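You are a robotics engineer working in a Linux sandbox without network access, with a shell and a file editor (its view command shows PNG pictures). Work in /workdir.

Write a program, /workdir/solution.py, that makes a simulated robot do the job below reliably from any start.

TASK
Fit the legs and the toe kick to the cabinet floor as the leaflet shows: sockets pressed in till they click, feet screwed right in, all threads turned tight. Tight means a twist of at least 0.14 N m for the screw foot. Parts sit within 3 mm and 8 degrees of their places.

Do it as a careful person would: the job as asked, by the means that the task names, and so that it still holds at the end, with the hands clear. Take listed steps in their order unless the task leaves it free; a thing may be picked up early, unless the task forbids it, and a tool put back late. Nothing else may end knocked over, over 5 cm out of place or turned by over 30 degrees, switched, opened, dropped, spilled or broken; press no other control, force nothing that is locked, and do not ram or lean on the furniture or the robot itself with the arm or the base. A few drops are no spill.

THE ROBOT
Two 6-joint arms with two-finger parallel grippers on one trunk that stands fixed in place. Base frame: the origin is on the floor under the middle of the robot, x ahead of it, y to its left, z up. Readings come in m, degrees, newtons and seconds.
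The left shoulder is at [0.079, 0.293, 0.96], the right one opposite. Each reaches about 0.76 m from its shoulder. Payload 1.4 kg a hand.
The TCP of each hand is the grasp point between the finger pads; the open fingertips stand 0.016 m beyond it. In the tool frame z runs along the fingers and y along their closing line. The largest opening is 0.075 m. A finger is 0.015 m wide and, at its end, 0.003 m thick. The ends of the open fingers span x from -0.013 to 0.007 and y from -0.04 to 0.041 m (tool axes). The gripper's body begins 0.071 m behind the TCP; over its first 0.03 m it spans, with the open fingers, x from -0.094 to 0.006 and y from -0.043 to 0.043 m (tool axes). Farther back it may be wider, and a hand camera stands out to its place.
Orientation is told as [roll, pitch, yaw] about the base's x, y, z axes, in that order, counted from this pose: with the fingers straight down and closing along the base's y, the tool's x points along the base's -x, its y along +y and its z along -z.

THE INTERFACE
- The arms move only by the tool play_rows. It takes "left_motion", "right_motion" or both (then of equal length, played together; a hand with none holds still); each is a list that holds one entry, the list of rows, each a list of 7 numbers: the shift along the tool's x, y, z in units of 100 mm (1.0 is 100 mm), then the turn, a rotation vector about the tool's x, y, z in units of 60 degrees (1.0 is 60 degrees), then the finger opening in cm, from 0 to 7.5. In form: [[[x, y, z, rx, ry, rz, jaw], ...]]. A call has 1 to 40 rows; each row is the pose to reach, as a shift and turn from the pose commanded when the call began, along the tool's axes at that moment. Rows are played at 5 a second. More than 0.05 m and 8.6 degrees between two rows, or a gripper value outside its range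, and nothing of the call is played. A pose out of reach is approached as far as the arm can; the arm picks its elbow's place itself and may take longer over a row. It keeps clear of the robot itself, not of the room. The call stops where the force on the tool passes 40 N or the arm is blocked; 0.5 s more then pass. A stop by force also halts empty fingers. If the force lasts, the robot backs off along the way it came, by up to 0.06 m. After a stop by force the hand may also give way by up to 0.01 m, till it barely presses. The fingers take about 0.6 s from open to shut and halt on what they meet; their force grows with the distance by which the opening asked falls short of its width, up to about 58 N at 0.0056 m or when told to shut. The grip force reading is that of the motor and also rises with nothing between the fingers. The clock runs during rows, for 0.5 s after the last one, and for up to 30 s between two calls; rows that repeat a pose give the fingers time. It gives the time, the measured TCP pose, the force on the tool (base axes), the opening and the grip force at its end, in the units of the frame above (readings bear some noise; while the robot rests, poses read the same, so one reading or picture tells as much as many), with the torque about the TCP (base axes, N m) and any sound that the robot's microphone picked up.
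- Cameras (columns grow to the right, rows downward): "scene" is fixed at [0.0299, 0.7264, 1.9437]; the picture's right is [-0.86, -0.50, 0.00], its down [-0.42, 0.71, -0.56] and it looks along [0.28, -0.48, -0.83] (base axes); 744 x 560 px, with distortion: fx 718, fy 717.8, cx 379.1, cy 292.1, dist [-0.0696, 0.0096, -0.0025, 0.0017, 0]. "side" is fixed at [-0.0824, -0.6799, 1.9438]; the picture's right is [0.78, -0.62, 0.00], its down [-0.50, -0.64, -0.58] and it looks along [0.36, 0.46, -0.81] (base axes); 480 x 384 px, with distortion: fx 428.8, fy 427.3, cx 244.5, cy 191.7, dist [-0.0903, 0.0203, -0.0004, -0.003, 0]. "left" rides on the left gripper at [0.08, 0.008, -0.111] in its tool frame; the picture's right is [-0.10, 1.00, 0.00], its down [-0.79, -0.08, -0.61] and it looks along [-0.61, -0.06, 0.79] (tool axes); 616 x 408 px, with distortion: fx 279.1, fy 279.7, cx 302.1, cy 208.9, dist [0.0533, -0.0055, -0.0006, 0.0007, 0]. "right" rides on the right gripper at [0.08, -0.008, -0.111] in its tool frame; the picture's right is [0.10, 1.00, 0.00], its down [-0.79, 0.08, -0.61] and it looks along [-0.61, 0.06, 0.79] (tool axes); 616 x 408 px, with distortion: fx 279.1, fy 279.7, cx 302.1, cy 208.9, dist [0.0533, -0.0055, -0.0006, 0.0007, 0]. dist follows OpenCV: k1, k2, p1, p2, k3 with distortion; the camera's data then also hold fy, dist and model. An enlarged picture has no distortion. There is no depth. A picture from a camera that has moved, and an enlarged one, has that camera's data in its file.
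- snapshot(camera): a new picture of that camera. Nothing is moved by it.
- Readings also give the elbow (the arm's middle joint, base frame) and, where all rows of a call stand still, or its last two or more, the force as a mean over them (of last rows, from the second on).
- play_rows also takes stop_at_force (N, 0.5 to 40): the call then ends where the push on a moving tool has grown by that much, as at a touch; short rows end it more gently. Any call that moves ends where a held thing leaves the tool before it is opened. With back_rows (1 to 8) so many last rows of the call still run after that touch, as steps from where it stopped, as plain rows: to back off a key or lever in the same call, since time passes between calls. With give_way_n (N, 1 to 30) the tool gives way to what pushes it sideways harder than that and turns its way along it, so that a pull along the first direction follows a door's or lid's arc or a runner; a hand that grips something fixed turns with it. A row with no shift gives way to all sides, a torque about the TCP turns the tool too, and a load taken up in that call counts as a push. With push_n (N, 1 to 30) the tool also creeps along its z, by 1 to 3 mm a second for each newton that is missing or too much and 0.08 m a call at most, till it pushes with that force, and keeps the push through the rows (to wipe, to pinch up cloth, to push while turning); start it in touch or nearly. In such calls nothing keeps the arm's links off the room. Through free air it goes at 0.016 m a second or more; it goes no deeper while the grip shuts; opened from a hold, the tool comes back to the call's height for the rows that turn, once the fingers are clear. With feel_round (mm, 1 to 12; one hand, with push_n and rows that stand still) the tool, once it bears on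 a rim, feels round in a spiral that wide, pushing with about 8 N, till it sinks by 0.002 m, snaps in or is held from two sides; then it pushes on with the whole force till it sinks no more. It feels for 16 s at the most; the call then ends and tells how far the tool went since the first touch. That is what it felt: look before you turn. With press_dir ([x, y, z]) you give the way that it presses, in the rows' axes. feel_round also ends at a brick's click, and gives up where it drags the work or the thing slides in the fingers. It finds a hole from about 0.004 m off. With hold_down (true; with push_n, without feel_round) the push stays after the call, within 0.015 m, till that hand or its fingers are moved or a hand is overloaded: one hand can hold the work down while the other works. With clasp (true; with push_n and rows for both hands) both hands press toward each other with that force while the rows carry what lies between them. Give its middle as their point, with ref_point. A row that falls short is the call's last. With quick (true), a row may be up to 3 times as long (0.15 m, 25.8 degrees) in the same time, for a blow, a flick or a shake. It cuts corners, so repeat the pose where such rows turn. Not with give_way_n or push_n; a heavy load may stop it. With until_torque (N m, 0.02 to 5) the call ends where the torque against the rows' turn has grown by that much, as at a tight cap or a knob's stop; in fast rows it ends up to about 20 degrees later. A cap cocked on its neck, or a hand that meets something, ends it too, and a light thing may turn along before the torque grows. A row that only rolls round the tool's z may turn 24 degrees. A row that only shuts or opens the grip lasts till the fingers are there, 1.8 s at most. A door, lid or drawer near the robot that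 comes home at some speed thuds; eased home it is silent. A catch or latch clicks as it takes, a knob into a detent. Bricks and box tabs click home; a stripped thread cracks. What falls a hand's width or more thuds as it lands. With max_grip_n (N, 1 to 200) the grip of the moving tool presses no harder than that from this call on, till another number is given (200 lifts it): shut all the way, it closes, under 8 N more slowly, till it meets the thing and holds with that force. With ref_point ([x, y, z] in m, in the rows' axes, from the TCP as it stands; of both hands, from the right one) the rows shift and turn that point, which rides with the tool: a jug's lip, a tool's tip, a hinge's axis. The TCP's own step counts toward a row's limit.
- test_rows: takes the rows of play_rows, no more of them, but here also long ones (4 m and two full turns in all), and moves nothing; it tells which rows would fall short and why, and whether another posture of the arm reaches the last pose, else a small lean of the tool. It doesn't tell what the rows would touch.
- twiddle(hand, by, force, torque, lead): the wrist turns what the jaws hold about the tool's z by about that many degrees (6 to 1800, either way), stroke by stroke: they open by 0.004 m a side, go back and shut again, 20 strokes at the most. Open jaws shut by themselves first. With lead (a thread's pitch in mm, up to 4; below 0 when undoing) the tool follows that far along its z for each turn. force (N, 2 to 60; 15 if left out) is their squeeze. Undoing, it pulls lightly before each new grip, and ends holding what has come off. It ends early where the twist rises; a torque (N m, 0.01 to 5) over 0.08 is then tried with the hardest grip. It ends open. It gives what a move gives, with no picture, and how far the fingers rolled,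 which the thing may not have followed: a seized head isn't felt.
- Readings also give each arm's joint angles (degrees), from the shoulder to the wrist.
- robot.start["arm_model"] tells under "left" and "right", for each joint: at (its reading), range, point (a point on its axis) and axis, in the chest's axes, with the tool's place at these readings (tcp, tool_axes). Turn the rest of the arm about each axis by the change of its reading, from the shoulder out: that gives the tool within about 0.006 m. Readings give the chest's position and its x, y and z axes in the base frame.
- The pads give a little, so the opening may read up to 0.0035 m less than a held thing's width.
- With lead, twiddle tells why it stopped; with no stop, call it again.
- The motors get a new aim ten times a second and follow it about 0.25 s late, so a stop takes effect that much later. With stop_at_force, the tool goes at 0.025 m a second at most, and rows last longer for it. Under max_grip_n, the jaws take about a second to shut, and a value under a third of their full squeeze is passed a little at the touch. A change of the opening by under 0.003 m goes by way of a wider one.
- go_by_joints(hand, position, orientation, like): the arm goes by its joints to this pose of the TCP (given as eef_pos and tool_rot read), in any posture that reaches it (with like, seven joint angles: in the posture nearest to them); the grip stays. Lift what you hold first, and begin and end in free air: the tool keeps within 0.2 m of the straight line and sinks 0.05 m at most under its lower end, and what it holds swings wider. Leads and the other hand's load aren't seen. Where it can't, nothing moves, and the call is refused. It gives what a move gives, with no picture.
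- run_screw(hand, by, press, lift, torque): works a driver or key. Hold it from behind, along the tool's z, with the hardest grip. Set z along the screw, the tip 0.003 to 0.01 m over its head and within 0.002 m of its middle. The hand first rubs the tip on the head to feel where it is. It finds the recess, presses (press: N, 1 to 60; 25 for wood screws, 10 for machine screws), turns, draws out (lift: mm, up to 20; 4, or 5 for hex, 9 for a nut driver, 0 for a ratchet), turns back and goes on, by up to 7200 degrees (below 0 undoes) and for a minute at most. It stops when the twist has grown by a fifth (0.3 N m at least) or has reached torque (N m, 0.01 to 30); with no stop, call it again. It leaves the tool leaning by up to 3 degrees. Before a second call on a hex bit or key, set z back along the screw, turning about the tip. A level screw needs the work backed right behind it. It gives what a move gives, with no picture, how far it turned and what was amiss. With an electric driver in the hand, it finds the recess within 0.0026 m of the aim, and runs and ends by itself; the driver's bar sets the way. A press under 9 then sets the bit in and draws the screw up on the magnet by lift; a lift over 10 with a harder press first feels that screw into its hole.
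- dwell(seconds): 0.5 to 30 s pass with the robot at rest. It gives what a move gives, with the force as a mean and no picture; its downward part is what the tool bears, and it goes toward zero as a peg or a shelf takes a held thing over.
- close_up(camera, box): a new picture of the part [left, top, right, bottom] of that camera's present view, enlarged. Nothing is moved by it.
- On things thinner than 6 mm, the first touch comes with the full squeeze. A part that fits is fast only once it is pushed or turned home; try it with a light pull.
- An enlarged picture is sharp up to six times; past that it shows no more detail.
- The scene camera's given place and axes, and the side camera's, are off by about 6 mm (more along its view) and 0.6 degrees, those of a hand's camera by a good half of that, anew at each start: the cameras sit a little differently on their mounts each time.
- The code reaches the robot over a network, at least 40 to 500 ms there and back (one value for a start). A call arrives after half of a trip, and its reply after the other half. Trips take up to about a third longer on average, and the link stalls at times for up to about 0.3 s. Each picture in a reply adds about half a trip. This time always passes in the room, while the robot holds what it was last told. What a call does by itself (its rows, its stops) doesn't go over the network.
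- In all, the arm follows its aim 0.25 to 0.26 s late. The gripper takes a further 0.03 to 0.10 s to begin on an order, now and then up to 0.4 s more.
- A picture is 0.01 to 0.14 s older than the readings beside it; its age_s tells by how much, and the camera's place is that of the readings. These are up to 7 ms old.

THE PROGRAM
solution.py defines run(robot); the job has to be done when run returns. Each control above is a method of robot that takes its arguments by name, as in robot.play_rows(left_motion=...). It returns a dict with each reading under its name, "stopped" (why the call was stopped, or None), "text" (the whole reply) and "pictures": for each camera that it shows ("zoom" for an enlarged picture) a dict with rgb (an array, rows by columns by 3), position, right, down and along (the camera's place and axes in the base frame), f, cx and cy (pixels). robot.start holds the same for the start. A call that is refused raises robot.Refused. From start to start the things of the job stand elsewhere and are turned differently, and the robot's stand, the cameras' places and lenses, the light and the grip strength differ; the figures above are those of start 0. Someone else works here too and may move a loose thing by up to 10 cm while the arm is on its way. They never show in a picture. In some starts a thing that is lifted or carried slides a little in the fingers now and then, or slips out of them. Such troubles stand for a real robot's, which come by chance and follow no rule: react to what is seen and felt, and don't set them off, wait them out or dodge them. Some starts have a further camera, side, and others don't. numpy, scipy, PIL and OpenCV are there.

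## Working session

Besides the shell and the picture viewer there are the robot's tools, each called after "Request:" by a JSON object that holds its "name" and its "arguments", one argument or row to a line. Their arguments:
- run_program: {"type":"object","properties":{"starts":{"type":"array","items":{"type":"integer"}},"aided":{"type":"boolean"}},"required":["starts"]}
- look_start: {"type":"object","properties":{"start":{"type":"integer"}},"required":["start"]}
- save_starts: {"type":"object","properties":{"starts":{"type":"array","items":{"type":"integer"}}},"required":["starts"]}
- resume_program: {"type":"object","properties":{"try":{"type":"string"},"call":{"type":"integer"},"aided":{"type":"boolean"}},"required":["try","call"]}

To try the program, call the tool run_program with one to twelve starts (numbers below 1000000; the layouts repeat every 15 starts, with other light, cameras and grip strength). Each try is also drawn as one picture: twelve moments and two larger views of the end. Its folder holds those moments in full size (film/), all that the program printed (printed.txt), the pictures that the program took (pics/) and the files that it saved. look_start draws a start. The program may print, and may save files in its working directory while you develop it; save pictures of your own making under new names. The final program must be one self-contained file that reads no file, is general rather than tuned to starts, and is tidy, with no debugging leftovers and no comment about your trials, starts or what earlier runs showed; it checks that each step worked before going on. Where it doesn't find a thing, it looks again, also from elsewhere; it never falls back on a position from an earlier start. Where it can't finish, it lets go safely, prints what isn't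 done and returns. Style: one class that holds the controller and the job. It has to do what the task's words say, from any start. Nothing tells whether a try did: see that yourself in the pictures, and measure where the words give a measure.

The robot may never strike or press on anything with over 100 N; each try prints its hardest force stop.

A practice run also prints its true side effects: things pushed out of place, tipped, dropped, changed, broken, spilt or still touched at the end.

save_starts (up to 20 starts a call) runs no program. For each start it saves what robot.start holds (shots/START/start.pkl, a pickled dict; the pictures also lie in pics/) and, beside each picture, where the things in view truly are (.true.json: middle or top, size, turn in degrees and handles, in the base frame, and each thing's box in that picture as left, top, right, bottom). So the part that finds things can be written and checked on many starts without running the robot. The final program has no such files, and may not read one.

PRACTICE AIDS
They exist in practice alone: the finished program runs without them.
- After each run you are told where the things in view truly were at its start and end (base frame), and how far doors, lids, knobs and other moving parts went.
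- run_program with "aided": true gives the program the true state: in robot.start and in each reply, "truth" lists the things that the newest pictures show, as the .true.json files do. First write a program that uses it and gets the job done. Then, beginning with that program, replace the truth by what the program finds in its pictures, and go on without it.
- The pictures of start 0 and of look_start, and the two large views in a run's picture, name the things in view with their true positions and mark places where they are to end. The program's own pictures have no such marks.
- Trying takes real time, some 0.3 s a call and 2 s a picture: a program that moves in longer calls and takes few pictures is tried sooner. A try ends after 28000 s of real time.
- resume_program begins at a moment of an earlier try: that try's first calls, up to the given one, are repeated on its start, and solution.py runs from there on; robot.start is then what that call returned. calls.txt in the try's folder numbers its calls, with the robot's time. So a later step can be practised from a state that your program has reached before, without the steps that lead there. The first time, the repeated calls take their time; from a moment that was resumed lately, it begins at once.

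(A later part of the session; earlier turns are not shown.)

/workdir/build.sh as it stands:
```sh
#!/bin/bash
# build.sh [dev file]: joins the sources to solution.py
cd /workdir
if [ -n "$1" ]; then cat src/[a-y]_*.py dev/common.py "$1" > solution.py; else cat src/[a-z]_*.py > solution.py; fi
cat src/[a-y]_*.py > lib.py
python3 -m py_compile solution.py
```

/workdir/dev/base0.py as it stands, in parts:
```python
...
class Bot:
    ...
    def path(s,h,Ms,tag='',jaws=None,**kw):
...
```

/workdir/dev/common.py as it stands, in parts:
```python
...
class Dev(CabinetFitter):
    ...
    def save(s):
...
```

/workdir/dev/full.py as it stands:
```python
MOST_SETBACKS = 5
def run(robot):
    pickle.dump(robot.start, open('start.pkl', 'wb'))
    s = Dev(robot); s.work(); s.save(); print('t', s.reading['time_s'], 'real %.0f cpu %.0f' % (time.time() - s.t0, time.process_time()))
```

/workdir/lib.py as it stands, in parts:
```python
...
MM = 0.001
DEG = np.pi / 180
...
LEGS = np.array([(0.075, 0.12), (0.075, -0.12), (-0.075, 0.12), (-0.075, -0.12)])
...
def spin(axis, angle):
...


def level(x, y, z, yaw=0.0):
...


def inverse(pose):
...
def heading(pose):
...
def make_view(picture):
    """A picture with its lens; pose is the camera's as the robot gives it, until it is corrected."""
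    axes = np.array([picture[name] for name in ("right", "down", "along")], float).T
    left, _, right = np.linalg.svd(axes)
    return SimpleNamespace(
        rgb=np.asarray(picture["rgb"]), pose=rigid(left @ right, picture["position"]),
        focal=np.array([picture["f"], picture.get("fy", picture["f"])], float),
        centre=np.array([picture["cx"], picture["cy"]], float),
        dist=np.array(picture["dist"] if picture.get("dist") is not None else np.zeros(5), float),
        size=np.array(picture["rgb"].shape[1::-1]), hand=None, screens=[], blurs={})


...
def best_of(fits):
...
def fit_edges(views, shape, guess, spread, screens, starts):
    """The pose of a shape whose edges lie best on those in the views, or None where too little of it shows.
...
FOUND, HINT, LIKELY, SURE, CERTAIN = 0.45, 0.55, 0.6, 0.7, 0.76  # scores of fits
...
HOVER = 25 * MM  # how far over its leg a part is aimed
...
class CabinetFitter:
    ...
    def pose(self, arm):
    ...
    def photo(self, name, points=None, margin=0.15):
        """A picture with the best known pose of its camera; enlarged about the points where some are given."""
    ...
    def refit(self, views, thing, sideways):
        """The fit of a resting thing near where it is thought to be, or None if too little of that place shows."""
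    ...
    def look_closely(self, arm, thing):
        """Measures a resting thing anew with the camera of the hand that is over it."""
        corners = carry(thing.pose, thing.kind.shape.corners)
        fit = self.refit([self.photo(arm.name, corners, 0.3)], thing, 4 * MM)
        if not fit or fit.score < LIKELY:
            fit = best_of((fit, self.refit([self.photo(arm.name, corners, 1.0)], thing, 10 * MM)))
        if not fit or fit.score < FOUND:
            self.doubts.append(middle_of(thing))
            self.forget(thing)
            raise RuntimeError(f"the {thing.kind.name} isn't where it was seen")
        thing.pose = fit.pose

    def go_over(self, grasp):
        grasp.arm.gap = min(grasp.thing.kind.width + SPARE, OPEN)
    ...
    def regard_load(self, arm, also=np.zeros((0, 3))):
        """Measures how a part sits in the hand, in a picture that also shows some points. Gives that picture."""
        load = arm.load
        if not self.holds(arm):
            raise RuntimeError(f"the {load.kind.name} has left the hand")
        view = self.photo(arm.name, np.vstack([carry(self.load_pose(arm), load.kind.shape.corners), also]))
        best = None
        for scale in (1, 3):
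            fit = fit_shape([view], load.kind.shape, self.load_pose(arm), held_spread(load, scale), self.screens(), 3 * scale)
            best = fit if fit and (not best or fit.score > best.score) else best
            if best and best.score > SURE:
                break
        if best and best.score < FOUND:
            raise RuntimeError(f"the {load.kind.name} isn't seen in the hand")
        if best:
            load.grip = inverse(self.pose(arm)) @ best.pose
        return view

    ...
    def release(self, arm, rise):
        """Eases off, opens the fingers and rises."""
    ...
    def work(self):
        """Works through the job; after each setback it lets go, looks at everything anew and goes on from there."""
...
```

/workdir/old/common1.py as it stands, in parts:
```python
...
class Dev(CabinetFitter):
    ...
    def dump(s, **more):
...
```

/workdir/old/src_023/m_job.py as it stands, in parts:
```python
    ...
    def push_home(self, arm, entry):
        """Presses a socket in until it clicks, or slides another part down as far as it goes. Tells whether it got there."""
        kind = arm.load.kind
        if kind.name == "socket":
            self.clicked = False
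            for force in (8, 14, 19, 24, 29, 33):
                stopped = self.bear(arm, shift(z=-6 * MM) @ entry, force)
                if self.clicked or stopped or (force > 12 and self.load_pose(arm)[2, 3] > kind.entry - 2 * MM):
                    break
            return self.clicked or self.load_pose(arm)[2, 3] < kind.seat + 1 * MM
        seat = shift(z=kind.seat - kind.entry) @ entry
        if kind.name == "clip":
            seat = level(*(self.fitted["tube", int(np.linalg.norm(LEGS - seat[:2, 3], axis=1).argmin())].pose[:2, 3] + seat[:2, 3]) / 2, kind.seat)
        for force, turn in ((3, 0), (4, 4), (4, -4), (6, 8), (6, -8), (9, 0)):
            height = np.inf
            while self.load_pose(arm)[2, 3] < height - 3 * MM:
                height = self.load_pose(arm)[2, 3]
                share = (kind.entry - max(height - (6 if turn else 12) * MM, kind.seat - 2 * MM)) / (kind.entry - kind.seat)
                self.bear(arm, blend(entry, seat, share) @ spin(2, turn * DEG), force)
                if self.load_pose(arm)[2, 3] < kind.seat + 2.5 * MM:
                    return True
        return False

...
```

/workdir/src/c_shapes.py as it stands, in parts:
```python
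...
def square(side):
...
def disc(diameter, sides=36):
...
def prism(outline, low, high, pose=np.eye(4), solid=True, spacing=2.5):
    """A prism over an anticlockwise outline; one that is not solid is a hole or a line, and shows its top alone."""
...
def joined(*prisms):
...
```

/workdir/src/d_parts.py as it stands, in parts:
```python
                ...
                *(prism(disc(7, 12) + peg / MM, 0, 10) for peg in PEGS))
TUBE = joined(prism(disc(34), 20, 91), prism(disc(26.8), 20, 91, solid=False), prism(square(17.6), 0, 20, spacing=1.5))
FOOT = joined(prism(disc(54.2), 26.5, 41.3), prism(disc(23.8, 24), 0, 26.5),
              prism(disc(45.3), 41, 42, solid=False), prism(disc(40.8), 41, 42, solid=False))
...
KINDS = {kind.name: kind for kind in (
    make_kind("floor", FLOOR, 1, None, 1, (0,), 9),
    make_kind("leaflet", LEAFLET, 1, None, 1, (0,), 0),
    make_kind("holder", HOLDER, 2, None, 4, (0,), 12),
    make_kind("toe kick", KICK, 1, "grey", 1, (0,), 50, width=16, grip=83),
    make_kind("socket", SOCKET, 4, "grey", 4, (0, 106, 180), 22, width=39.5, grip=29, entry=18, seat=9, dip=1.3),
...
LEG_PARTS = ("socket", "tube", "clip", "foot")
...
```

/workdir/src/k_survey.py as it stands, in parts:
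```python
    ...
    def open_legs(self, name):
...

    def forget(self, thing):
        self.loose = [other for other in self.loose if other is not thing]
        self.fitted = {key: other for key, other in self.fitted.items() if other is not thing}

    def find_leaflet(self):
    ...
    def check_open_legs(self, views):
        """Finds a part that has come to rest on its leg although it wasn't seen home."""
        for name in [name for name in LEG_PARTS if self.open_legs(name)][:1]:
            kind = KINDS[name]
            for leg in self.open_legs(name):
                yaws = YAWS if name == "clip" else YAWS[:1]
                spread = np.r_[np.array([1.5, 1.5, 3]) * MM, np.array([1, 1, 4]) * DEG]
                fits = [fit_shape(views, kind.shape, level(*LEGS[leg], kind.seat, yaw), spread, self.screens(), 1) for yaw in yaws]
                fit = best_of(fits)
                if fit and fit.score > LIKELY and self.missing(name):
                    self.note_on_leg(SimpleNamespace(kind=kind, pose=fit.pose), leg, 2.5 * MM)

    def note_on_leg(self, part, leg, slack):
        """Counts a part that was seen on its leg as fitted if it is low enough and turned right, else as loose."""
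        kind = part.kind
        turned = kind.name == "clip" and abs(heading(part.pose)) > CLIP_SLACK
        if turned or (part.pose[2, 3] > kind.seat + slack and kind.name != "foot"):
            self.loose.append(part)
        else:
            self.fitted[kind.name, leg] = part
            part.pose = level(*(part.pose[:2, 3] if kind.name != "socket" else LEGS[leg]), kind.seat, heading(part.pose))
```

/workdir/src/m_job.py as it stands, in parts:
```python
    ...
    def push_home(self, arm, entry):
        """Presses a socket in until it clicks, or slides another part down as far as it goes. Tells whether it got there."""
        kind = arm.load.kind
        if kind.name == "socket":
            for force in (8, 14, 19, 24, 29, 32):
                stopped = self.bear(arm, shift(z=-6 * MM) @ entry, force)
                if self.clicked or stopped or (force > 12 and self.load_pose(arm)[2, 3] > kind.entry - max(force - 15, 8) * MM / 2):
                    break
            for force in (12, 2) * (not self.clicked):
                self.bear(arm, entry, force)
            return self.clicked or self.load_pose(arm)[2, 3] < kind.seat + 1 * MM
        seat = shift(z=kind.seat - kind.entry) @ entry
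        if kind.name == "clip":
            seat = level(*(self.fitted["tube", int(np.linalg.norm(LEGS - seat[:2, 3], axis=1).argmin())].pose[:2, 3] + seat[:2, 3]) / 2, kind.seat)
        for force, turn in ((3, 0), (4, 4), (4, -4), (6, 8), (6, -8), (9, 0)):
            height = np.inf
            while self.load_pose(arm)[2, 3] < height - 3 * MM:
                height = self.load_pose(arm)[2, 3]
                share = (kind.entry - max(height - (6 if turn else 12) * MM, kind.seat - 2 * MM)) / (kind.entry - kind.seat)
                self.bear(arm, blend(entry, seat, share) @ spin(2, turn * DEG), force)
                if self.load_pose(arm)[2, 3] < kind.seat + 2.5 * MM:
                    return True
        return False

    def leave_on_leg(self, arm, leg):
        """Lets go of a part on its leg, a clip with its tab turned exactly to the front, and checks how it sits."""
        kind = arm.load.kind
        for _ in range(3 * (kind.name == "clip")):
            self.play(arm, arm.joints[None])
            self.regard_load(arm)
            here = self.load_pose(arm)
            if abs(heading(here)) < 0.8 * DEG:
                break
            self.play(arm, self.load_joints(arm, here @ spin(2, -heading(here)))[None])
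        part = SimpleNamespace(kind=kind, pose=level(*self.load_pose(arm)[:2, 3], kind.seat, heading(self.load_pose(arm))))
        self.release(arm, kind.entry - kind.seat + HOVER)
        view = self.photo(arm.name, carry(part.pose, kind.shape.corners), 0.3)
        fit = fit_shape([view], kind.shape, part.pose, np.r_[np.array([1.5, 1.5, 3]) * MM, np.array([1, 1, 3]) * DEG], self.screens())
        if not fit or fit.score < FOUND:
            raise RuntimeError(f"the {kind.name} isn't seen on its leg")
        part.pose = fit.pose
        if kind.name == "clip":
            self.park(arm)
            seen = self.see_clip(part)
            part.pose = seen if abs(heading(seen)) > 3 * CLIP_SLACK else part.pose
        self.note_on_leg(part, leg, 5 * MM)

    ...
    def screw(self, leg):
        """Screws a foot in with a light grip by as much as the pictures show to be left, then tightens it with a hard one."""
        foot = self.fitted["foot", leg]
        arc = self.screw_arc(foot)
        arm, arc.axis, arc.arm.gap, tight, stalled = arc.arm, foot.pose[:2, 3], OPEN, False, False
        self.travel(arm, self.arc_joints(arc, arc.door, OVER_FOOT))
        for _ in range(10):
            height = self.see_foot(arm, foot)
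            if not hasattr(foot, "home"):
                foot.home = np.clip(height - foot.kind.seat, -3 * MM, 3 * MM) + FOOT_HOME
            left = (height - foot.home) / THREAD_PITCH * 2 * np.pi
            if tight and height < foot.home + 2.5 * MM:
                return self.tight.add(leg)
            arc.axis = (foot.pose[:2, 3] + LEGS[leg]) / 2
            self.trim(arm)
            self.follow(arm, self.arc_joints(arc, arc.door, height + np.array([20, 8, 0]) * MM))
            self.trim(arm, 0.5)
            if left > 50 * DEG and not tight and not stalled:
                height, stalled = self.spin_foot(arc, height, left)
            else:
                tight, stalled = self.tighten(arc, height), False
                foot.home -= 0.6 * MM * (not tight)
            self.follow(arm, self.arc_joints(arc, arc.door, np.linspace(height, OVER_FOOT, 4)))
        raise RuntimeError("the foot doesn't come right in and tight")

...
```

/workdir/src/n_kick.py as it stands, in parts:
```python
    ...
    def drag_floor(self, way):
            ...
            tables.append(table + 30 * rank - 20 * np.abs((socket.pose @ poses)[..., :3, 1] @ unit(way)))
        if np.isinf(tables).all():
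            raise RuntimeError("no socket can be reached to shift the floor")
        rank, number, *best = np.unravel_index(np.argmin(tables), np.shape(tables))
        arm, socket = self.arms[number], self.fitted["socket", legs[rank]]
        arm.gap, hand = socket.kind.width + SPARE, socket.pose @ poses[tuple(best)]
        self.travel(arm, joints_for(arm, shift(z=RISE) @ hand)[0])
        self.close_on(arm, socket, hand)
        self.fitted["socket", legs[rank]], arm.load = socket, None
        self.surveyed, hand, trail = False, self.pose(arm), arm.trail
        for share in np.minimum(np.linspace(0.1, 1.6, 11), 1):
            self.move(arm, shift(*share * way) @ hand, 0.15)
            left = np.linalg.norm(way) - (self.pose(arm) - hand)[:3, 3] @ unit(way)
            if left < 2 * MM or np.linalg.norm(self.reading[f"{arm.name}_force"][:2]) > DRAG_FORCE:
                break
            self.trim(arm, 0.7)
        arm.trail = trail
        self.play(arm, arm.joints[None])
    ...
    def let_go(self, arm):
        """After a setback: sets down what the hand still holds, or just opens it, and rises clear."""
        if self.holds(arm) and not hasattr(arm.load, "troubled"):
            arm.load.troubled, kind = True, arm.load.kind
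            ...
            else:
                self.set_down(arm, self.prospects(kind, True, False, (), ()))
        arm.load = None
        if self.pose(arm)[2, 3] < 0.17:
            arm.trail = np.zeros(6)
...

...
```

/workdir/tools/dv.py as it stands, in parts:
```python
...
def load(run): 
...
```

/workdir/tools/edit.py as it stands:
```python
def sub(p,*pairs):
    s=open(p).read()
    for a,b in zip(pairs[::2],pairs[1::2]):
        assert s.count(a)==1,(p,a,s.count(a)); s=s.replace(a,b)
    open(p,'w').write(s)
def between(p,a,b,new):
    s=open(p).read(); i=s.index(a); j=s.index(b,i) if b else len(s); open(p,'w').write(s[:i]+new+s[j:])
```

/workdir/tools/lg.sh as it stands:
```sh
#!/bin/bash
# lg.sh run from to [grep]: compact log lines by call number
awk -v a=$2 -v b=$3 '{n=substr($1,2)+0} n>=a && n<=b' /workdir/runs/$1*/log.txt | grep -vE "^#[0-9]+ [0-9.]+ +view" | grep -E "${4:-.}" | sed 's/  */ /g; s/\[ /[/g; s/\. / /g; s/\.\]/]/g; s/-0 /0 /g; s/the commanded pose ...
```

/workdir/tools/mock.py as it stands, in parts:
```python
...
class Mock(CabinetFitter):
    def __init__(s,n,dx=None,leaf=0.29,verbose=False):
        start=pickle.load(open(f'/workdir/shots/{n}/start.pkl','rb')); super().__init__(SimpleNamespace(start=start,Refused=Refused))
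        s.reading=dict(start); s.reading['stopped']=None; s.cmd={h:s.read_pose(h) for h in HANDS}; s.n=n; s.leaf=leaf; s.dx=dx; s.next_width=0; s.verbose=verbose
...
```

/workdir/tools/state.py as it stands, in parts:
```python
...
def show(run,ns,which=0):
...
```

```bash
cd /workdir; python3 - <<'E'
import sys; sys.path.insert(0,'tools')
from edit import *
sub('src/m_job.py','kind.entry - max(force - 15, 8) * MM / 2):','kind.entry - 2 * MM):')
sub('src/m_job.py','''        """Lets go of a part on its leg, a clip with its tab turned exactly to the front, and checks how it sits."""
        kind = arm.load.kind
''','''        """Lets go of a part on its leg, a clip with its tab turned exactly to the front, and checks how it sits.
        For a socket its click has told that."""
        kind = arm.load.kind
        if kind.name == "socket":
            self.fitted["socket", leg] = SimpleNamespace(kind=kind, pose=level(*LEGS[leg], kind.seat))
            return self.release(arm, kind.entry - kind.seat + HOVER)
''','self.note_on_leg(part, leg, 5 * MM)','self.note_on_leg(part, leg, 5 * MM)')
sub('src/k_survey.py','''        self.fitted = {key: other for key, other in self.fitted.items() if other is not thing}
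''','''        self.fitted = {key: other for key, other in self.fitted.items() if other is not thing or key[0] == "socket"}
''','''    def forget(self, thing):
''','''    def forget(self, thing):
        """Takes a thing off the list of what is known; but a socket that has clicked stays in."""
''','''        """Finds a part that has come to rest on its leg although it wasn't seen home."""
        for name in [name for name in LEG_PARTS if self.open_legs(name)][:1]:
            kind = KINDS[name]
            for leg in self.open_legs(name):
''','''        """Finds a tube, clip or foot that has come to rest on its leg although it wasn't seen home."""
        for name in [name for name in LEG_PARTS if self.open_legs(name)][:1]:
            kind = KINDS[name]
            for leg in self.open_legs(name) * (name != "socket"):
''','''level(*(part.pose[:2, 3] if kind.name != "socket" else LEGS[leg]), kind.seat''','''level(*part.pose[:2, 3], kind.seat''')
sub('src/n_kick.py','''        self.fitted["socket", legs[rank]], arm.load = socket, None
''','''        arm.load = None
''')
sub('src/d_parts.py','''TUBE = joined(prism(disc(34), 20, 91), prism(disc(26.8), 20, 91, solid=False), prism(square(17.6), 0, 20, spacing=1.5))
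''','''BARREL, SPIGOT = prism(disc(34), 20, 91), prism(square(17.6), 0, 20, spacing=1.5)
TUBE = joined(BARREL, prism(disc(26.8), 20, 91, solid=False), SPIGOT)
''')
E
sed -n 19,52p src/c_shapes.py; grep -n "def held_spread" -A14 src/*.py; grep -n "def resting_spread" -A12 src/*.py
```

```text
def prism(outline, low, high, pose=np.eye(4), solid=True, spacing=2.5):
    """A prism over an anticlockwise outline; one that is not solid is a hole or a line, and shows its top alone."""
    sides = np.roll(outline, -1, 0) - outline
    tangents = np.c_[unit(sides), np.zeros(len(sides))]
    normals = np.cross(tangents, UP)
    edges = []
    for corner, side, tangent, normal, before in zip(outline, sides, tangents, normals, np.roll(normals, 1, 0)):
        runs = [(np.r_[corner, high], np.r_[side, 0], UP, normal if solid else UP, True)]
        if solid:
            runs += [(np.r_[corner, low], np.r_[side, 0], -UP, normal, True),
                     (np.r_[corner, low], UP * (high - low), before, normal, before @ normal < 0.9)]
        for start, run, first, second, sharp in runs:
            count = max(1, int(np.linalg.norm(run) / spacing + 0.3))
            edges += [np.r_[(start + run * (n + 0.5) / count) * MM, unit(run), first, second, sharp] for n in range(count)]
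    edges = np.array(edges)
    corners = carry(pose, np.array([(*corner, z) for corner in outline for z in (low, high)]) * MM)
    return SimpleNamespace(
        edges=np.hstack([carry(pose, edges[:, :3]), *(edges[:, n:n + 3] @ pose[:3, :3].T for n in (3, 6, 9)), edges[:, 12:]]),
        solids=[convex(corners)] if solid else [], corners=corners)


def convex(corners):
    """A convex body: its planes, and a ball round it."""
    middle = corners.mean(0)
    return SimpleNamespace(planes=np.unique(ConvexHull(corners).equations.round(7), axis=0), corners=corners,
                           middle=middle, radius=np.linalg.norm(corners - middle, axis=1).max())


def joined(*prisms):
    return SimpleNamespace(edges=np.vstack([one.edges for one in prisms]),
                           solids=[solid for one in prisms for solid in one.solids],
                           corners=np.vstack([one.corners for one in prisms]))


src/e_search.py:54:def held_spread(load, scale):
src/e_search.py-55-    """How far a thing in the hand may be from a guess: it slides and pivots between the pads, and a tube may be turned."""
src/e_search.py-56-    hand = inverse(load.grip)
src/e_search.py-57-    axes = hand[:3, :3]
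src/e_search.py-58-    root = np.block([[axes, np.cross(hand[:3, 3], axes.T).T], [0 * axes, axes]])
src/e_search.py-59-    across = 0.7 if load.kind.large else scale
src/e_search.py-60-    root = root * np.r_[np.array([2.2 * scale, across, 2.2 * scale]) * MM, np.array([across, 2.5 * scale, across]) * DEG]
src/e_search.py-61-    return np.linalg.cholesky(root @ root.T + np.diag([0, 0, 0, 0, 0, (8 * DEG * scale * (load.kind.name == "tube")) ** 2]))
src/e_search.py-62-
src/e_search.py-63-
src/e_search.py-64-def coarse_view(view, place, scale):
src/e_search.py-65-    """A view shrunk to about scale pixels a metre at a place, with its colours and edges of eight directions marked."""
src/e_search.py-66-    share = min(1.0, scale * np.linalg.norm(place - view.pose[:3, 3]) / view.focal[0])
src/e_search.py-67-    rgb = cv2.resize(view.rgb, None, fx=share, fy=share, interpolation=cv2.INTER_AREA)
src/e_search.py-68-    small = SimpleNamespace(**{**vars(view), "rgb": rgb, "focal": view.focal * share, "blurs": {},
src/e_search.py:43:def resting_spread(pose, sideways, height, turn, roll, tilt=0.4 * DEG):
src/e_search.py-44-    """How far a resting thing may be from a guess, as the root of a covariance in its own axes."""
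src/e_search.py-45-    root = np.zeros((6, 6))
src/e_search.py-46-    root[:3, :3] = pose[:3, :3].T * (sideways, sideways, height)
src/e_search.py-47-    if abs(pose[2, 2]) > 0.95:
src/e_search.py-48-        root[3:, 3:] = np.diag([tilt, tilt, max(turn, roll)])
src/e_search.py-49-    else:
src/e_search.py-50-        root[3:, 3:] = np.c_[pose[2, :3] * turn, unit(np.cross(pose[2, :3], UP)) * 3 * DEG, UP * max(roll, DEG)]
src/e_search.py-51-    return root
src/e_search.py-52-
src/e_search.py-53-
src/e_search.py-54-def held_spread(load, scale):
src/e_search.py-55-    """How far a thing in the hand may be from a guess: it slides and pivots between the pads, and a tube may be turned."""
```

```bash
cd /workdir; python3 - <<'E'
import sys; sys.path.insert(0,'tools')
from edit import *
open('src/c_shapes.py','a').write('''

def square_up(view, pose, screens):
    """A tube's pose, turned about its axis to where the square spigot fits the view; as it was if that doesn't show."""
    spread, screens = np.r_[[0.4 * MM] * 3, 1e-4, 1e-4, 2.5 * DEG], [*screens, (BARREL, pose)]
    fit = best_of(fit_edges([view], SPIGOT, pose @ spin(2, turn * DEG), spread, screens, 1) for turn in range(-45, 45, 9))
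    return pose @ spin(2, heading(inverse(pose) @ fit.pose)) if fit and fit.score > SURE and fit.count > 5 else pose
''')
sub('src/l_handle.py','''        fit = self.refit([self.photo(arm.name, corners, 0.3)], thing, 4 * MM)
        if not fit or fit.score < LIKELY:
''','''        view = self.photo(arm.name, corners, 0.3)
        fit = self.refit([view], thing, 4 * MM)
        if not fit or fit.score < LIKELY:
''','''        thing.pose = fit.pose

    def go_over''','''        thing.pose = square_up(view, fit.pose, self.screens(thing)) if thing.kind.name == "tube" else fit.pose

    def go_over''','''            load.grip = inverse(self.pose(arm)) @ best.pose
''','''            pose = square_up(view, best.pose, self.screens()) if load.kind.name == "tube" else best.pose
            load.grip = inverse(self.pose(arm)) @ pose
''')
E
./build.sh dev/full.py; export OMP_NUM_THREADS=1 OPENBLAS_NUM_THREADS=1; cat > tools/spigot_test.py <<'E'
import sys,time; sys.path.insert(0,'/workdir/tools')
from state import *
from lib import *
cases=pickle.load(open('/tmp/spigot.pkl','rb'))
last=None;line=''; t=time.time()
for c in cases:
    v=SimpleNamespace(**c['view']); v.rgb=cv2.imdecode(v.jpg,1); v.blurs={}
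    p=square_up(v,c['pose'],c['screens'])
    if (c['run'],c['group'])!=last:
        if line: print(line)
        line='%s %s '%(c['run'][9:],'ok ' if c['ok'] else 'BAD'); last=(c['run'],c['group'])
    line+=' %s%s'%(c['who'][0],'%+.0f'%(heading(inverse(c['pose'])@p)/DEG) if p is not c['pose'] else '.')
print(line); print((time.time()-t)/len(cases))
E
timeout 560 python3 tools/spigot_test.py | paste - - - - | cut -c1-160
```

```text
60 ok   l. f+0 t+1	60 ok   l+0 f-0 t+0	60 ok   l-0 f+0 t-0	60 ok   l. f. t.
63 ok   l. f-8 t-0	63 ok   l. f+0 t+0	63 ok   l. f. t.	63 ok   l-0 f+0 t-0
66 ok   l-0 f+0 t-0	66 BAD  l. f-28 t-27	66 BAD  t-26	66 ok   l. f+0 t+0
66 ok   l-0 f-0 t-0	66 ok   l+0 f-0 t+0	67 ok   l-0 f+0 t+0	67 ok   l+0 f+0 t+0
67 ok   l+0 f-0 t+0	67 ok   l+0 f+0 t+0	70 ok   l+0 f+0 t+0	70 ok   l-0 f-0 t-0
70 ok   l. f+0 t+0	70 ok   l+0 f+0 t+0	73 ok   l+0 f+0 t-0	73 ok   l-0 f-0 t+0
73 ok   l. f-0 t+0	73 ok   l+0 f+0 t+0	79 ok   l. f+0 t+0	79 ok   l-1 f+0 t-0
79 ok   l-0 f-0 t-0	79 ok   l. f-0 t-0	83 ok   l-0 f+0 t+1	83 ok   l-0 f-0 t+0
83 ok   l. f+0 t+0	83 ok   l-0 f-0 t-0	84 BAD  l. f-18 t-10	84 ok   t-1
84 ok   l. f-0 t-0	84 ok   l. f-0 t-0	84 ok   l-0 f-0 t+0	86 ok   l-0 f+0 t-0
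86 ok   l+0 f-0 t+0	86 ok   l-0 f-0 t-0	86 ok   l. f-0 t-0	87 ok   l. f+1 t-0
87 ok   l. f-0 t-0	87 BAD  l. f-17 t-16	87 ok   t-1	87 ok   l. f-0 t-0
100 ok   l+1 f+0 t+0	100 ok   l. f+1 t+0	100 ok   l. f+0 t-0	100 ok   l. f-0 t-0
101 ok   l-0 f+1 t-0	101 ok   l-0 f-0 t-0	101 ok   l. f-0 t-0	101 ok   l+0 f+0 t+0
102 ok   l-0 f+0 t-0	102 ok   l. f-0 t+0	102 ok   l+8 f+0 t+0	102 ok   l-0 f-0 t-0
103 ok   l+0 f+0 t-0	103 ok   l. f-0 t-0	103 ok   l+0 f-0 t-0	103 ok   l. f. t.
104 ok   l+0 f+0 t+1	104 ok   l+0 f+0 t-0	104 ok   l+0 f-0 t-0	104 BAD  l. l. f-35 t-35
104 BAD  t-36	104 BAD  l-35 f-36 t-29	104 BAD  t-28	104 ok   l-0 f-0 t+0
105 ok   l+0 f-0 t-0	105 ok   l+0 f+0 t-0	105 ok   l+0 f-0 t-0	105 ok   l. f. t.
106 BAD  l+35 f+29 t+36	106 BAD  t+35	106 BAD  l. f-38 t-43	106 BAD  t-37
106 BAD  l. f-36 t-36	106 BAD  t-36	106 ok   l. f+0 t+0	106 ok   l+0 f+0 t+0
106 ok   l-0 f-0 t+0	106 ok   l. f+0 t+0	107 ok   l-0 f-0 t+0	107 ok   l. f-0 t-0
107 ok   l. f-0 t+0	107 BAD  l-38 f. t.	107 BAD  t.	107 BAD  l. f-38 t-37
107 BAD  t-38	107 BAD  l-1 f+0 t-0	107 ok   l. f-0 t+0	109 ok   l. f+1 t+1
109 BAD  l. f+16 t+17	109 BAD  t+11	109 ok   l+0 f-0 t-0	109 ok   l+0 f+0 t-0
109 ok   l. f+0 t+0	112 ok   l-1 f-0 t+0	112 ok   l+36 f+37 t+38 t+0	112 ok   l. f-0 t-1
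112 ok   l-0 f+0 t-0	113 ok   l+0 f-0 t+0	113 ok   l+1 f-0 t+0	113 ok   l. f+0 t+0
113 ok   l. f-0 t-0	114 ok   l. f-1 t+0	114 ok   l. f+0 t+0	114 BAD  l. f-19 t-9
114 ok   t-1	114 ok   l+0 f-0 t+0	0.2658473543822765	
```

```bash
cd /workdir; W=200 tools/lg.sh 023_start102 560 567 | cut -c1-260;  Q='s/xx//' W=260 tools/lg.sh 023_start102 566 566; W=200 tools/lg.sh 023_start103 578 586 | cut -c1-200; W=200 tools/lg.sh 023_start109 385 395; W=200 tools/lg.sh 023_start113 543 552
```

```text
#560 1024.5 r tighten<screw 2 tcp [-79.6 -122 127.9] off [-1.9 -0.8 -0.4 -0.3 0.4 4 ] F [1.2 0.4 0.3] T [0.02 0.02 0.58] gap 52.2 55.6
#561 1025.5 r open_hand<tighten 1 tcp [-79.8 -122.5 127.7] off [-0.4 0.3 0 0 0.2 1.6] F [-4.2 -1.6 0.3] T [0.09 -0.06 0.27] gap 52.2 56.0
#562 1026.8 r set_gap<open_hand 1 tcp [-80.1 -122.1 127.4] off [-0.7 0.7 -0.3 0.1 0.2 0.8] F [2 1.3 0.6] T [-0.02 -0.02 0.03] gap 74.9 0.1
#563 1028.5 r swing<tighten 4 tcp [-78 -117.3 131.8] off [0.2 2.6 2.6 0.1 -0.6 0.7] F [3.6 0.8 0.2] T [0 0.05 0.04] gap 74.9 0.1
#563 1028.5 RESULT tighten True
#564 1030.3 r screw 5 tcp [-78 -118.1 171.7] off [0.2 1.9 -3.3 0 0.1 0.5] F [3.1 1.3 -1.7] T [0.03 -0.09 0 ] gap 74.9 0.1
#565 1030.3 fit114 see_foot<screw FOOT v[110] moved [-0.1 -0.7 -1.4 -0.3 0.5 0 ] at [-75.5 -119.7 94.6 -0.3 0.5 0 ] score 0.88 n 141
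#565 1030.3 fit115 see_foot<screw FOOT v[110] moved [-0.2 -0.7 -8.7 -0.3 0.6 0 ] at [-75.6 -119.7 94.8 -0.3 0.6 0 ] score 0.87 n 141
#565 1030.3 fit116 see_foot<screw FOOT v[110] moved [-2.6 -2.3 -2.2 -0.2 -2.7 0 ] at [-78 -121.3 108.8 -0.2 -2.7 0 ] score 0.48 n 141
#565 1030.3 STEP 1 x foot real 2365 cpu 115
#566 1033.5 r travel<go_over 18 tcp [-55.2 -115.6 259.7] off [0.5 -0.6 -0.2 0 0 -0.1] F [-3.7 -1.2 -2 ] T [0 -0.01 -0.05] gap 72.0 0.0 !! right hand out of reach, approached as far as the arm can {}
#566 1033.5 TROUBLE in next_step RuntimeError('the right arm was stopped: right hand out of reach, approached as far as the arm can') ['next_step:2440', 'next_step:2347', 'advance:1803', 'fetch:1672',
#567 1034.6 l renew_order<survey 0 tcp [-331.6 594.4 247.2] off [-0.1 -0.6 -1 -0.1 0.2 -0.4] F [0 0.1 -0.6] T [0.05 0.04 0 ] gap 74.9 0.1
#566 1033.5 r travel<go_over 18 tcp [-55.2 -115.6 259.7] off [0.5 -0.6 -0.2 0 0 -0.1] F [-3.7 -1.2 -2 ] T [0 -0.01 -0.05] gap 72.0 0.0 q [11 35 54 87 3 1] e [0 0 0 0 0 0] !! right hand out of reach, approached as far as the arm can {}
#566 1033.5 TROUBLE in next_step RuntimeError('the right arm was stopped: right hand out of reach, approached as far as the arm can') ['next_step:2440', 'next_step:2347', 'advance:1803', 'fetch:1672', 'go_over:1665', 'travel:1260', 'follow:1230']
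#578 978.0 l tighten<screw 2 tcp [-78 121.1 127.3] off [-0.6 0.5 -0.6 0 0.6 2.7] F [-1.3 0.8 -0.5] T [-0.09 0.04 0.3 ] gap 52.2 56.9
#579 979.1 l tighten<screw 2 tcp [-78 120.6 127.6] off [-0.7 -0.1 -0.3 -0.2 0.6 4.3] F [4.9 -4 0.6] T [0.04 0.06 0.65] gap 52.2 57.2
#580 979.9 l open_hand<tighten 1 tcp [-78.5 119.9 127.4] off [0.2 -0.2 0 0.1 0 1.8] F [2.2 -0.1 0.4] T [-0.02 -0.01 0.22] gap 52.2 57.5
#581 980.9 l set_gap<open_hand 1 tcp [-78.6 120.7 127.3] off [0.1 0.6 -0.1 0.2 0.1 1 ] F [0.6 0.2 0.7] T [0.04 -0.03 0.09] gap 75.0 0.0
#582 982.1 l swing<tighten 3 tcp [-77.6 122.2 128.3] off [-0.7 0.8 -0.6 0 0.2 0.5] F [0.1 0 -0.4] T [-0.03 0 -0.01] gap 75.0 0.1
#582 982.1 RESULT tighten True
#583 983.8 l screw 5 tcp [-76.7 121.1 171.4] off [0.3 -0.2 -3.6 0.1 0.2 0.4] F [-0.2 -0.2 -0.5] T [-0.03 0.01 0.02] gap 75.0 0.0
#584 983.8 fit126 see_foot<screw FOOT v[127] moved [-0.5 0.6 -2.3 0.7 0.9 0 ] at [-74.6 119.6 93.7 0.7 0.9 0 ] score 0.84 n 140
#584 983.8 fit127 see_foot<screw FOOT v[127] moved [-0.6 0.6 -9.6 0.7 0.9 0 ] at [-74.7 119.6 93.9 0.7 0.9 0 ] score 0.84 n 140
#584 983.8 fit128 see_foot<screw FOOT v[127] moved [-3.1 3.1 -3.9 0.4 0 0 ] at [-77.2 122 107.1 0.4 0 0 ] score 0.39 n 139
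#584 983.8 STEP 1 x foot real 2454 cpu 179
#584 983.8 TROUBLE in next_step RuntimeError('there is no clear way for the left arm') ['next_step:2440', 'next_step:2347', 'advance:1803', 'fetch:1672', 'go_over:1665', 'travel:1258']
#585 990.9 l travel<park 22 tcp [-393.8 512 248.2] off [0.5 2.5 0.1 0.3 0.2 -0.4] F [-1 1.9 1 ] T [0.05 -0.04 -0.04] gap 72.0 0.1
#586 991.8 l renew_order<survey 0 tcp [-393.9 512 248.2] off [0.4 2.5 0.1 0.3 0.2 -0.4] F [0.9 0.3 -1 ] T [0.02 -0.02 0.02] gap 72.0 0.1
#387 566.9 fit72 best_of<see_kick KICK v[96, 97] moved [0 0 -0.1 0.1 -0.1 0 ] at [185.1 -0.3 5.9 0.1 -0.1 0.1] score 0.79 n 520
#387 566.9 fit73 best_of<see_kick KICK v[96, 97] moved [0 0 -0.1 0.1 -0.1 0 ] at [185.1 -0.3 5.9 0.1 -0.1 0.1] score 0.79 n 520
#387 566.9 SURVEY [('toe kick', 185, 0, 56, 0), ('holder', 27, 310, 11, 0), ('holder', 27, -312, 11, 0), ('foot', 189, -307, 32, 0), ('foot', -145, -333, 30, 0), ('foot', 124, -458, 33, 0), ('foot', -
#387 566.9 STEP 1 x clip real 1557 cpu 142
#388 597.0 r travel<go_over 18 tcp [186.4 -226.5 69.4] off [-1.4 -2.8 3.3 0 0 -0.5] F [-14.4 1.5 -0.8] T [-0.01 -0.06 -0.08] gap 60.0 0.0
#389 597.0 fit74 refit<look_closely CLIP v[98] moved [0.1 -1.6 1.9 0 -0.4 -0.1] at [196.2 -220.3 2.1 0 -0.4 1.2] score 0.83 n 122
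#390 598.5 r travel<go_over 2 tcp [185.9 -226.7 66 ] off [-1.8 -1.4 -1.9 -0.1 0.4 -0.4] F [6.8 -0.8 -0.7] T [0.01 0.08 -0.04] gap 60.0 0.1
#390 598.5 GRASP right clip [196 -220 11] pitch 40 joints [-4 72 45 26 -22 -26]
#391 599.6 r move<close_on 2 tcp [190.2 -226.8 62.3] off [2.5 -1.5 7.9 -0.1 -0.8 -0.2] F [-12.7 1.4 0.4] T [0.02 -0.06 -0.02] gap 60.0 0.0
#392 601.3 r move<close_on 5 tcp [198.9 -227.6 42.6] off [11.1 -2.3 19.6 -0.1 -2.9 -0.1] F [-0.6 -0.4 2.3] T [0.08 -0.02 -0.01] gap 59.8 0.0
#393 602.2 r settle<close_on 1 tcp [196.3 -227.5 35 ] off [8.6 -2.2 12.1 0.4 -2.3 0 ] F [-8.8 0.3 3.8] T [0.09 -0.01 0 ] gap 59.8 0.0
#394 603.0 r settle<close_on 1 tcp [196.3 -227.5 34.2] off [8.5 -2.2 11.3 0.3 -2.2 -0.1] F [-3.5 -1.2 5.6] T [0.25 0 0.04] gap 59.8 0.0
#394 603.0 TROUBLE in next_step RuntimeError("the hand didn't get down to the clip") ['next_step:2440', 'next_step:2347', 'advance:1803', 'fetch:1681', 'close_on:2456', 'close_on:1718']
#395 604.0 r let_go<work 1 tcp [197.7 -229.4 35.7] off [1.7 -1.5 2.2 0 -0.3 0 ] F [10.4 -2 -0.4] T [0.04 0.12 -0.08] gap 60.0 0.1
#543 918.6 fit111 regard_load<set_down FOOT v[135] moved [0.2 -0.1 0.1 0.1 0 0 ] at [2.7 -28.4 75.7 -46.6 46.8 80.5] score 0.61 n 91
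#543 918.6 fit112 regard_load<set_down FOOT v[135] moved [-0.8 9 -4.3 4.7 -0.1 0.1] at [1.7 -19.2 71.3 -43.1 43.3 81.8] score 0.63 n 89
#544 920.4 r move<set_down 4 load [-0.5 -29.3 34.5] off [-0.3 -1.7 -1.7 0.5 0.4 -0.2] F [-0.9 -0.8 0.1] T [0.03 0.02 0.03] gap 51.3 51.9
#545 922.2 r move<set_down 6 load [-1.2 -28.2 25.9] off [-1.1 -0.4 -1.4 -0.1 0.4 0 ] F [0.7 0.6 0.5] T [0.03 0.02 -0.02] gap 51.3 52.1
#546 923.4 r bear<set_down 3 load [-3.2 -28.7 19.8] off [-0.1 2 2.5 0.5 -0.4 0.1] F [3.2 1.9 2.1] T [-0.01 0.06 0.05] gap 51.3 51.8
#547 924.2 r release<set_down 1 load [-3.6 -28.7 19.7] off [-0.2 -0.7 -0.3 0.1 0.1 -0.1] F [-9.1 -8.4 0.8] T [0.03 -0.04 0 ] gap 51.3 52.0
#548 926.1 r set_gap<release 1 tcp [-1.2 -11.3 42.1] off [0.9 0 1.9 0.2 -0.1 -0.1] F [-2 -1.6 0.6] T [0.02 -0.02 0 ] gap 71.3 0.0
#549 927.7 r move<release 5 tcp [-0.7 -10 85 ] off [1.4 1.3 -0.2 0.4 -0.3 -0.1] F [-1.7 -0.9 -0.4] T [-0.01 -0.04 0 ] gap 71.3 0.0
#550 927.7 fit113 refit<look_closely FOOT v[136] moved [1.2 0.5 0.3 -1.2 0 -0.1] at [-2 -28.2 28.6 -47.6 47.7 80.4] score 0.38 n 95
#551 927.7 fit114 refit<look_closely FOOT v[137] moved [3.1 0.9 0.7 1.1 0 -1.8] at [-0.1 -27.7 29 -45 46.4 79.6] score 0.34 n 92
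#551 927.7 TROUBLE in next_step RuntimeError("the foot isn't where it was seen") ['next_step:2440', 'next_step:2347', 'advance:1805', 'deliver:1856', 'set_down:1788', 'look_closely:1660']
#552 928.9 r let_go<work 1 tcp [0.6 -9.5 82.9] off [1.3 0.5 -1.3 0.1 0 -0.1] F [1.3 2.8 -0.3] T [-0.02 0.01 0.04] gap 71.3 0.1
```

```bash
cd /workdir; export OMP_NUM_THREADS=1 OPENBLAS_NUM_THREADS=1; W=330 tools/lg.sh 023_start109 387 450 'SURVEY|GRASP|close_on|TROUBLE' | cut -c1-330; grep -n "def hand_balls" -B2 -A22 src/f_plan.py; sed -n 88,118p src/f_plan.py
```

```text
#387 566.9 SURVEY [('toe kick', 185, 0, 56, 0), ('holder', 27, 310, 11, 0), ('holder', 27, -312, 11, 0), ('foot', 189, -307, 32, 0), ('foot', -145, -333, 30, 0), ('foot', 124, -458, 33, 0), ('foot', -94, -323, 26, 61), ('clip', 196, -219, 9, 0)] fitted [('socket', 1), ('socket', 0), ('socket', 2), ('socket', 3), ('tube', 0), ('t
#390 598.5 GRASP right clip [196 -220 11] pitch 40 joints [-4 72 45 26 -22 -26]
#391 599.6 r move<close_on 2 tcp [190.2 -226.8 62.3] off [2.5 -1.5 7.9 -0.1 -0.8 -0.2] F [-12.7 1.4 0.4] T [0.02 -0.06 -0.02] gap 60.0 0.0
#392 601.3 r move<close_on 5 tcp [198.9 -227.6 42.6] off [11.1 -2.3 19.6 -0.1 -2.9 -0.1] F [-0.6 -0.4 2.3] T [0.08 -0.02 -0.01] gap 59.8 0.0
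#393 602.2 r settle<close_on 1 tcp [196.3 -227.5 35 ] off [8.6 -2.2 12.1 0.4 -2.3 0 ] F [-8.8 0.3 3.8] T [0.09 -0.01 0 ] gap 59.8 0.0
#394 603.0 r settle<close_on 1 tcp [196.3 -227.5 34.2] off [8.5 -2.2 11.3 0.3 -2.2 -0.1] F [-3.5 -1.2 5.6] T [0.25 0 0.04] gap 59.8 0.0
#394 603.0 TROUBLE in next_step RuntimeError("the hand didn't get down to the clip") ['next_step:2440', 'next_step:2347', 'advance:1803', 'fetch:1681', 'close_on:2456', 'close_on:1718']
#410 613.1 SURVEY [('toe kick', 185, 4, 56, 0), ('holder', 27, 310, 11, 0), ('holder', 27, -312, 11, 0), ('foot', 189, -307, 32, 0), ('foot', -145, -333, 30, 0), ('foot', 124, -458, 33, 0), ('foot', -94, -323, 26, 61), ('clip', 196, -220, 11, 0)] fitted [('socket', 1), ('socket', 0), ('socket', 2), ('socket', 3), ('tube', 0), ('
#413 647.9 GRASP right clip [197 -219 11] pitch 41 joints [-3 72 46 25 -22 -26]
#414 648.9 r move<close_on 2 tcp [188.4 -225.2 57 ] off [0.1 -1.1 2.5 -0.1 -0.2 -0.1] F [0.7 -0.4 0.5] T [-0.02 0.01 0.03] gap 60.0 0.1
#415 650.6 r move<close_on 5 tcp [196.8 -226.4 38.7] off [8.4 -2.3 15.7 -0.2 -2.4 -0.2] F [-0.1 -0.4 0.7] T [0.13 -0.02 0.06] gap 59.8 0.1
#416 651.4 r settle<close_on 1 tcp [195 -226.2 30.3] off [6.7 -2.1 7.3 0.1 -1.7 -0.4] F [-10.8 -1.5 4.5] T [0.37 -0.08 0.01] gap 59.8 0.1
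#417 652.3 r settle<close_on 1 tcp [193.8 -226.1 29.1] off [5.5 -2 6.1 0.2 -1.3 -0.5] F [-2.5 -1.5 2.6] T [0.28 0.02 -0.01] gap 59.8 0.1
#417 652.3 TROUBLE in next_step RuntimeError("the hand didn't get down to the clip") ['next_step:2440', 'next_step:2347', 'advance:1803', 'fetch:1681', 'close_on:2456', 'close_on:1718']
#433 662.2 SURVEY [('toe kick', 185, 7, 56, 0), ('holder', 27, 310, 11, 0), ('holder', 27, -312, 11, 0), ('foot', 189, -307, 32, 0), ('foot', -145, -333, 30, 0), ('foot', 124, -458, 33, 0), ('foot', -94, -323, 26, 61), ('clip', 197, -219, 11, 1)] fitted [('socket', 1), ('socket', 0), ('socket', 2), ('socket', 3), ('tube', 0), ('
#436 696.0 GRASP right clip [197 -219 11] pitch 41 joints [-3 72 46 25 -22 -26]
#437 697.1 r move<close_on 2 tcp [190.6 -225.4 57.9] off [2 -1.2 3.4 0.1 -0.2 0.1] F [9.6 -0.9 -0.9] T [0.02 0.1 0.01] gap 60.0 0.0
#438 698.8 r move<close_on 5 tcp [192.9 -225.8 35.8] off [4.3 -1.7 12.8 0 -1.8 0 ] F [-0.7 -0.4 2.4] T [0.13 0.06 0.02] gap 59.8 0.1
#439 699.6 r settle<close_on 1 tcp [194 -226 30.5] off [5.4 -1.8 7.6 0.2 -1.7 -0.3] F [-6.4 -0.5 3.4] T [0.24 0 0.05] gap 59.8 0.1
#440 700.7 r settle<close_on 1 tcp [193 -226.5 26.5] off [4.4 -2.4 3.5 0 -1.1 -0.1] F [-11.7 -0.9 5.2] T [0.46 -0.1 -0.07] gap 59.8 0.0
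#441 702.2 r set_gap<close_on 1 tcp [191.6 -226.2 23.7] off [3 -2.1 0.8 0 -0.8 0.1] F [-2.2 -0.2 2.5] T [-0.02 0.06 0 ] gap 40.6 56.1
35-
36-
37:def hand_balls(arm, gap):
38-    finger = FINGER_BALLS + (0, gap / 2, 0, 0)
39-    return np.vstack([finger, finger * (1, -1, 1, 1), BODY_BALLS, np.c_[carry(arm.mount, CAMERA_BALLS[:, :3]), np.zeros(8)]])
40-
41-
42-def load_balls(load):
43-    points = load.kind.shape.edges[:, :3]
44-    points = carry(load.grip, points[np.linspace(0, len(points) - 1, 150).astype(int)])
45-    return np.c_[points, np.zeros(len(points))]
46-
47-
48-def robot_shape(arm, joints, links=True):
49-    """Bodies that take in the robot's slab and an arm's foot, and also its links and its gripper's body."""
50-    corners = [arm.links.base - 0.1 * UP, arm.links.base, *(arm_points(arm.links, joints) if links else ())]
51-    ball = 52 * MM * unit(lattice((-1, 1), (-1, 1), (-1, 1), 1)[::2, :3] + 1e-9)
52-    bodies = [SLAB.corners, *(np.vstack([a + ball, b + ball]) for a, b in zip(corners, corners[1:]))]
53-    bodies += [carry(forward(arm.links, joints), HAND_ROOM)] * links
54-    return SimpleNamespace(solids=[convex(body) for body in bodies]), true_stand(arm, arm.errors)
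55-
56-
57-def from_rod(points, start, end):
58-    start, way = start[..., None, :], (end - start)[..., None, :]
59-    share = np.clip(((points - start) * way).sum(-1) / (way * way).sum(-1), 0, 1)


def pose_costs(arm, poses, gap, bodies, rise=RISE, askew=8 * DEG, margin=(1 * MM, 0.0)):
    """How awkward it is for a hand to come down onto each pose; infinite where it can't, or closes too far askew."""
    costs = np.full(len(poses), np.inf)
    fits = np.nonzero((poses[:, 2, 2] < -0.2) & (np.abs(poses[:, 2, 1]) < np.sin(askew)))[0]
    (joints, room), (raised, more_room) = (joints_for(arm, shift(z=z) @ poses[fits]) for z in (0, rise))
    room = np.minimum(room, more_room)
    fits, joints, raised, room = (column[room > margin[1]] for column in (fits, joints, raised, room))
    if len(fits):
        balls = hand_balls(arm, gap)
        own = np.minimum(own_clearance(arm, joints, balls), own_clearance(arm, raised, balls))
        clear = np.minimum(clearance(arm, joints, balls, bodies), own - 4 * MM)
        cost = (np.maximum(10 * MM - clear, 0) / (2.5 * MM)) ** 2 + (np.maximum(8 * DEG - room, 0) / (4 * DEG)) ** 2
        cost += (np.maximum(25 * MM - own, 0) / (9 * MM)) ** 2
        cost += 0.5 * joints[:, 5] ** 2 + 2 * joints[:, 4] ** 2 + 2 * (np.pi - lean(poses[fits])) ** 2
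        costs[fits] = np.where(clear > margin[0], cost + 10 * (len(arm.sightings) < 5), np.inf)
    return costs


def in_sight(arm, poses, point, bodies):
    """Whether the hand's camera, with the hand at each pose, sees a point past the bodies that don't lie right at it."""
    cameras, seen = (poses @ arm.mount)[:, :3, 3], np.ones(len(poses), bool)
    for shape, pose in bodies:
        if seen.any() and 6 * MM < distances(point[None], [(shape, pose)], 0.15)[0] < 0.15:
            seen &= ~hidden(cameras, point, shape.solids, pose, 4 * MM)
    return seen


def grasp_poses(place, yaw, pitch, back):
    return tool_pose(place, yaw, pitch) @ rigid(place=-PAD - np.multiply.outer(back, UP))
```

Request:
{"name": "save_starts", "arguments": {
  "starts": [1001,2003,5007,10004,20011,50006,77777,100003,123456,200009,314159,400001,500012,654321,700013,800008,888888,900014,950002,999999]
}}

```text
shots/1001: start.pkl, pics/000_scene.true.json, pics/000_right.true.json, pics/000_left.true.json, pics/000_side.true.json
shots/2003: start.pkl, pics/000_scene.true.json, pics/000_right.true.json, pics/000_left.true.json, pics/000_side.true.json
shots/5007: start.pkl, pics/000_scene.true.json, pics/000_right.true.json, pics/000_left.true.json, pics/000_side.true.json
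shots/10004: start.pkl, pics/000_scene.true.json, pics/000_right.true.json, pics/000_left.true.json, pics/000_side.true.json
shots/20011: start.pkl, pics/000_scene.true.json, pics/000_right.true.json, pics/000_left.true.json, pics/000_side.true.json
shots/50006: start.pkl, pics/000_scene.true.json, pics/000_right.true.json, pics/000_left.true.json, pics/000_side.true.json
shots/77777: start.pkl, pics/000_scene.true.json, pics/000_right.true.json, pics/000_left.true.json, pics/000_side.true.json
shots/100003: start.pkl, pics/000_scene.true.json, pics/000_right.true.json, pics/000_left.true.json, pics/000_side.true.json
shots/123456: start.pkl, pics/000_scene.true.json, pics/000_right.true.json, pics/000_left.true.json, pics/000_side.true.json
shots/200009: start.pkl, pics/000_scene.true.json, pics/000_right.true.json, pics/000_left.true.json, pics/000_side.true.json
shots/314159: start.pkl, pics/000_scene.true.json, pics/000_right.true.json, pics/000_left.true.json, pics/000_side.true.json
shots/400001: start.pkl, pics/000_scene.true.json, pics/000_right.true.json, pics/000_left.true.json, pics/000_side.true.json
shots/500012: start.pkl, pics/000_scene.true.json, pics/000_right.true.json, pics/000_left.true.json, pics/000_side.true.json
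shots/654321: start.pkl, pics/000_scene.true.json, pics/000_right.true.json, pics/000_left.true.json, pics/000_side.true.json
shots/700013: start.pkl, pics/000_scene.true.json, pics/000_right.true.json, pics/000_left.true.json, pics/000_side.true.json
shots/800008: start.pkl, pics/000_scene.true.json, pics/000_right.true.json, pics/000_left.true.json, pics/000_side.true.json
shots/888888: start.pkl, pics/000_scene.true.json, pics/000_right.true.json, pics/000_left.true.json, pics/000_side.true.json
shots/900014: start.pkl, pics/000_scene.true.json, pics/000_right.true.json, pics/000_left.true.json, pics/000_side.true.json
shots/950002: start.pkl, pics/000_scene.true.json, pics/000_right.true.json, pics/000_left.true.json, pics/000_side.true.json
shots/999999: start.pkl, pics/000_scene.true.json, pics/000_right.true.json, pics/000_left.true.json, pics/000_side.true.json
```

```bash
cd /workdir; cat dev/full.py; for d in shots/*; do ls $d/pics 2>/dev/null | grep -q side || echo "no side: $d"; done; ls shots | wc -l; grep -L " side" runs/0[12]*/log.txt | head
```

```text
MOST_SETBACKS = 5
def run(robot):
    pickle.dump(robot.start, open('start.pkl', 'wb'))
    s = Dev(robot); s.work(); s.save(); print('t', s.reading['time_s'], 'real %.0f cpu %.0f' % (time.time() - s.t0, time.process_time()))
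no side: shots/clipfits.pkl
36
runs/017_start2/log.txt
```

```bash
cd /workdir; python3 - <<'E'
import pickle
keys=[]
for n in (1001,5007,20011,100003,950002,123456):
    s=pickle.load(open(f'shots/{n}/start.pkl','rb')); keys.append(tuple(round(float(x),3) for x in s['pictures']['scene']['position']))
print(keys)
open('dev/half.py','w').write(f'''MOST_SETBACKS = 7
def run(robot):
    if any(np.abs(np.subtract(robot.start['pictures']['scene']['position'], k)).max() < 0.001 for k in {keys}):
        robot.start['pictures'].pop('side'); print('no side', list(robot.start['pictures']))
    pickle.dump(robot.start, open('start.pkl', 'wb'))
    s = Dev(robot); s.work(); s.save(); print('t', s.reading['time_s'], 'real %.0f cpu %.0f' % (time.time() - s.t0, time.process_time()))
''')
E
./build.sh dev/half.py; python3 -c "import solution"
```

```text
[(-0.232, 1.034, 2.134), (1.162, -0.527, 1.536), (-0.114, 0.722, 1.908), (-0.031, -0.716, 1.965), (0.713, 0.39, 1.446), (-0.098, 0.992, 2.331)]
```

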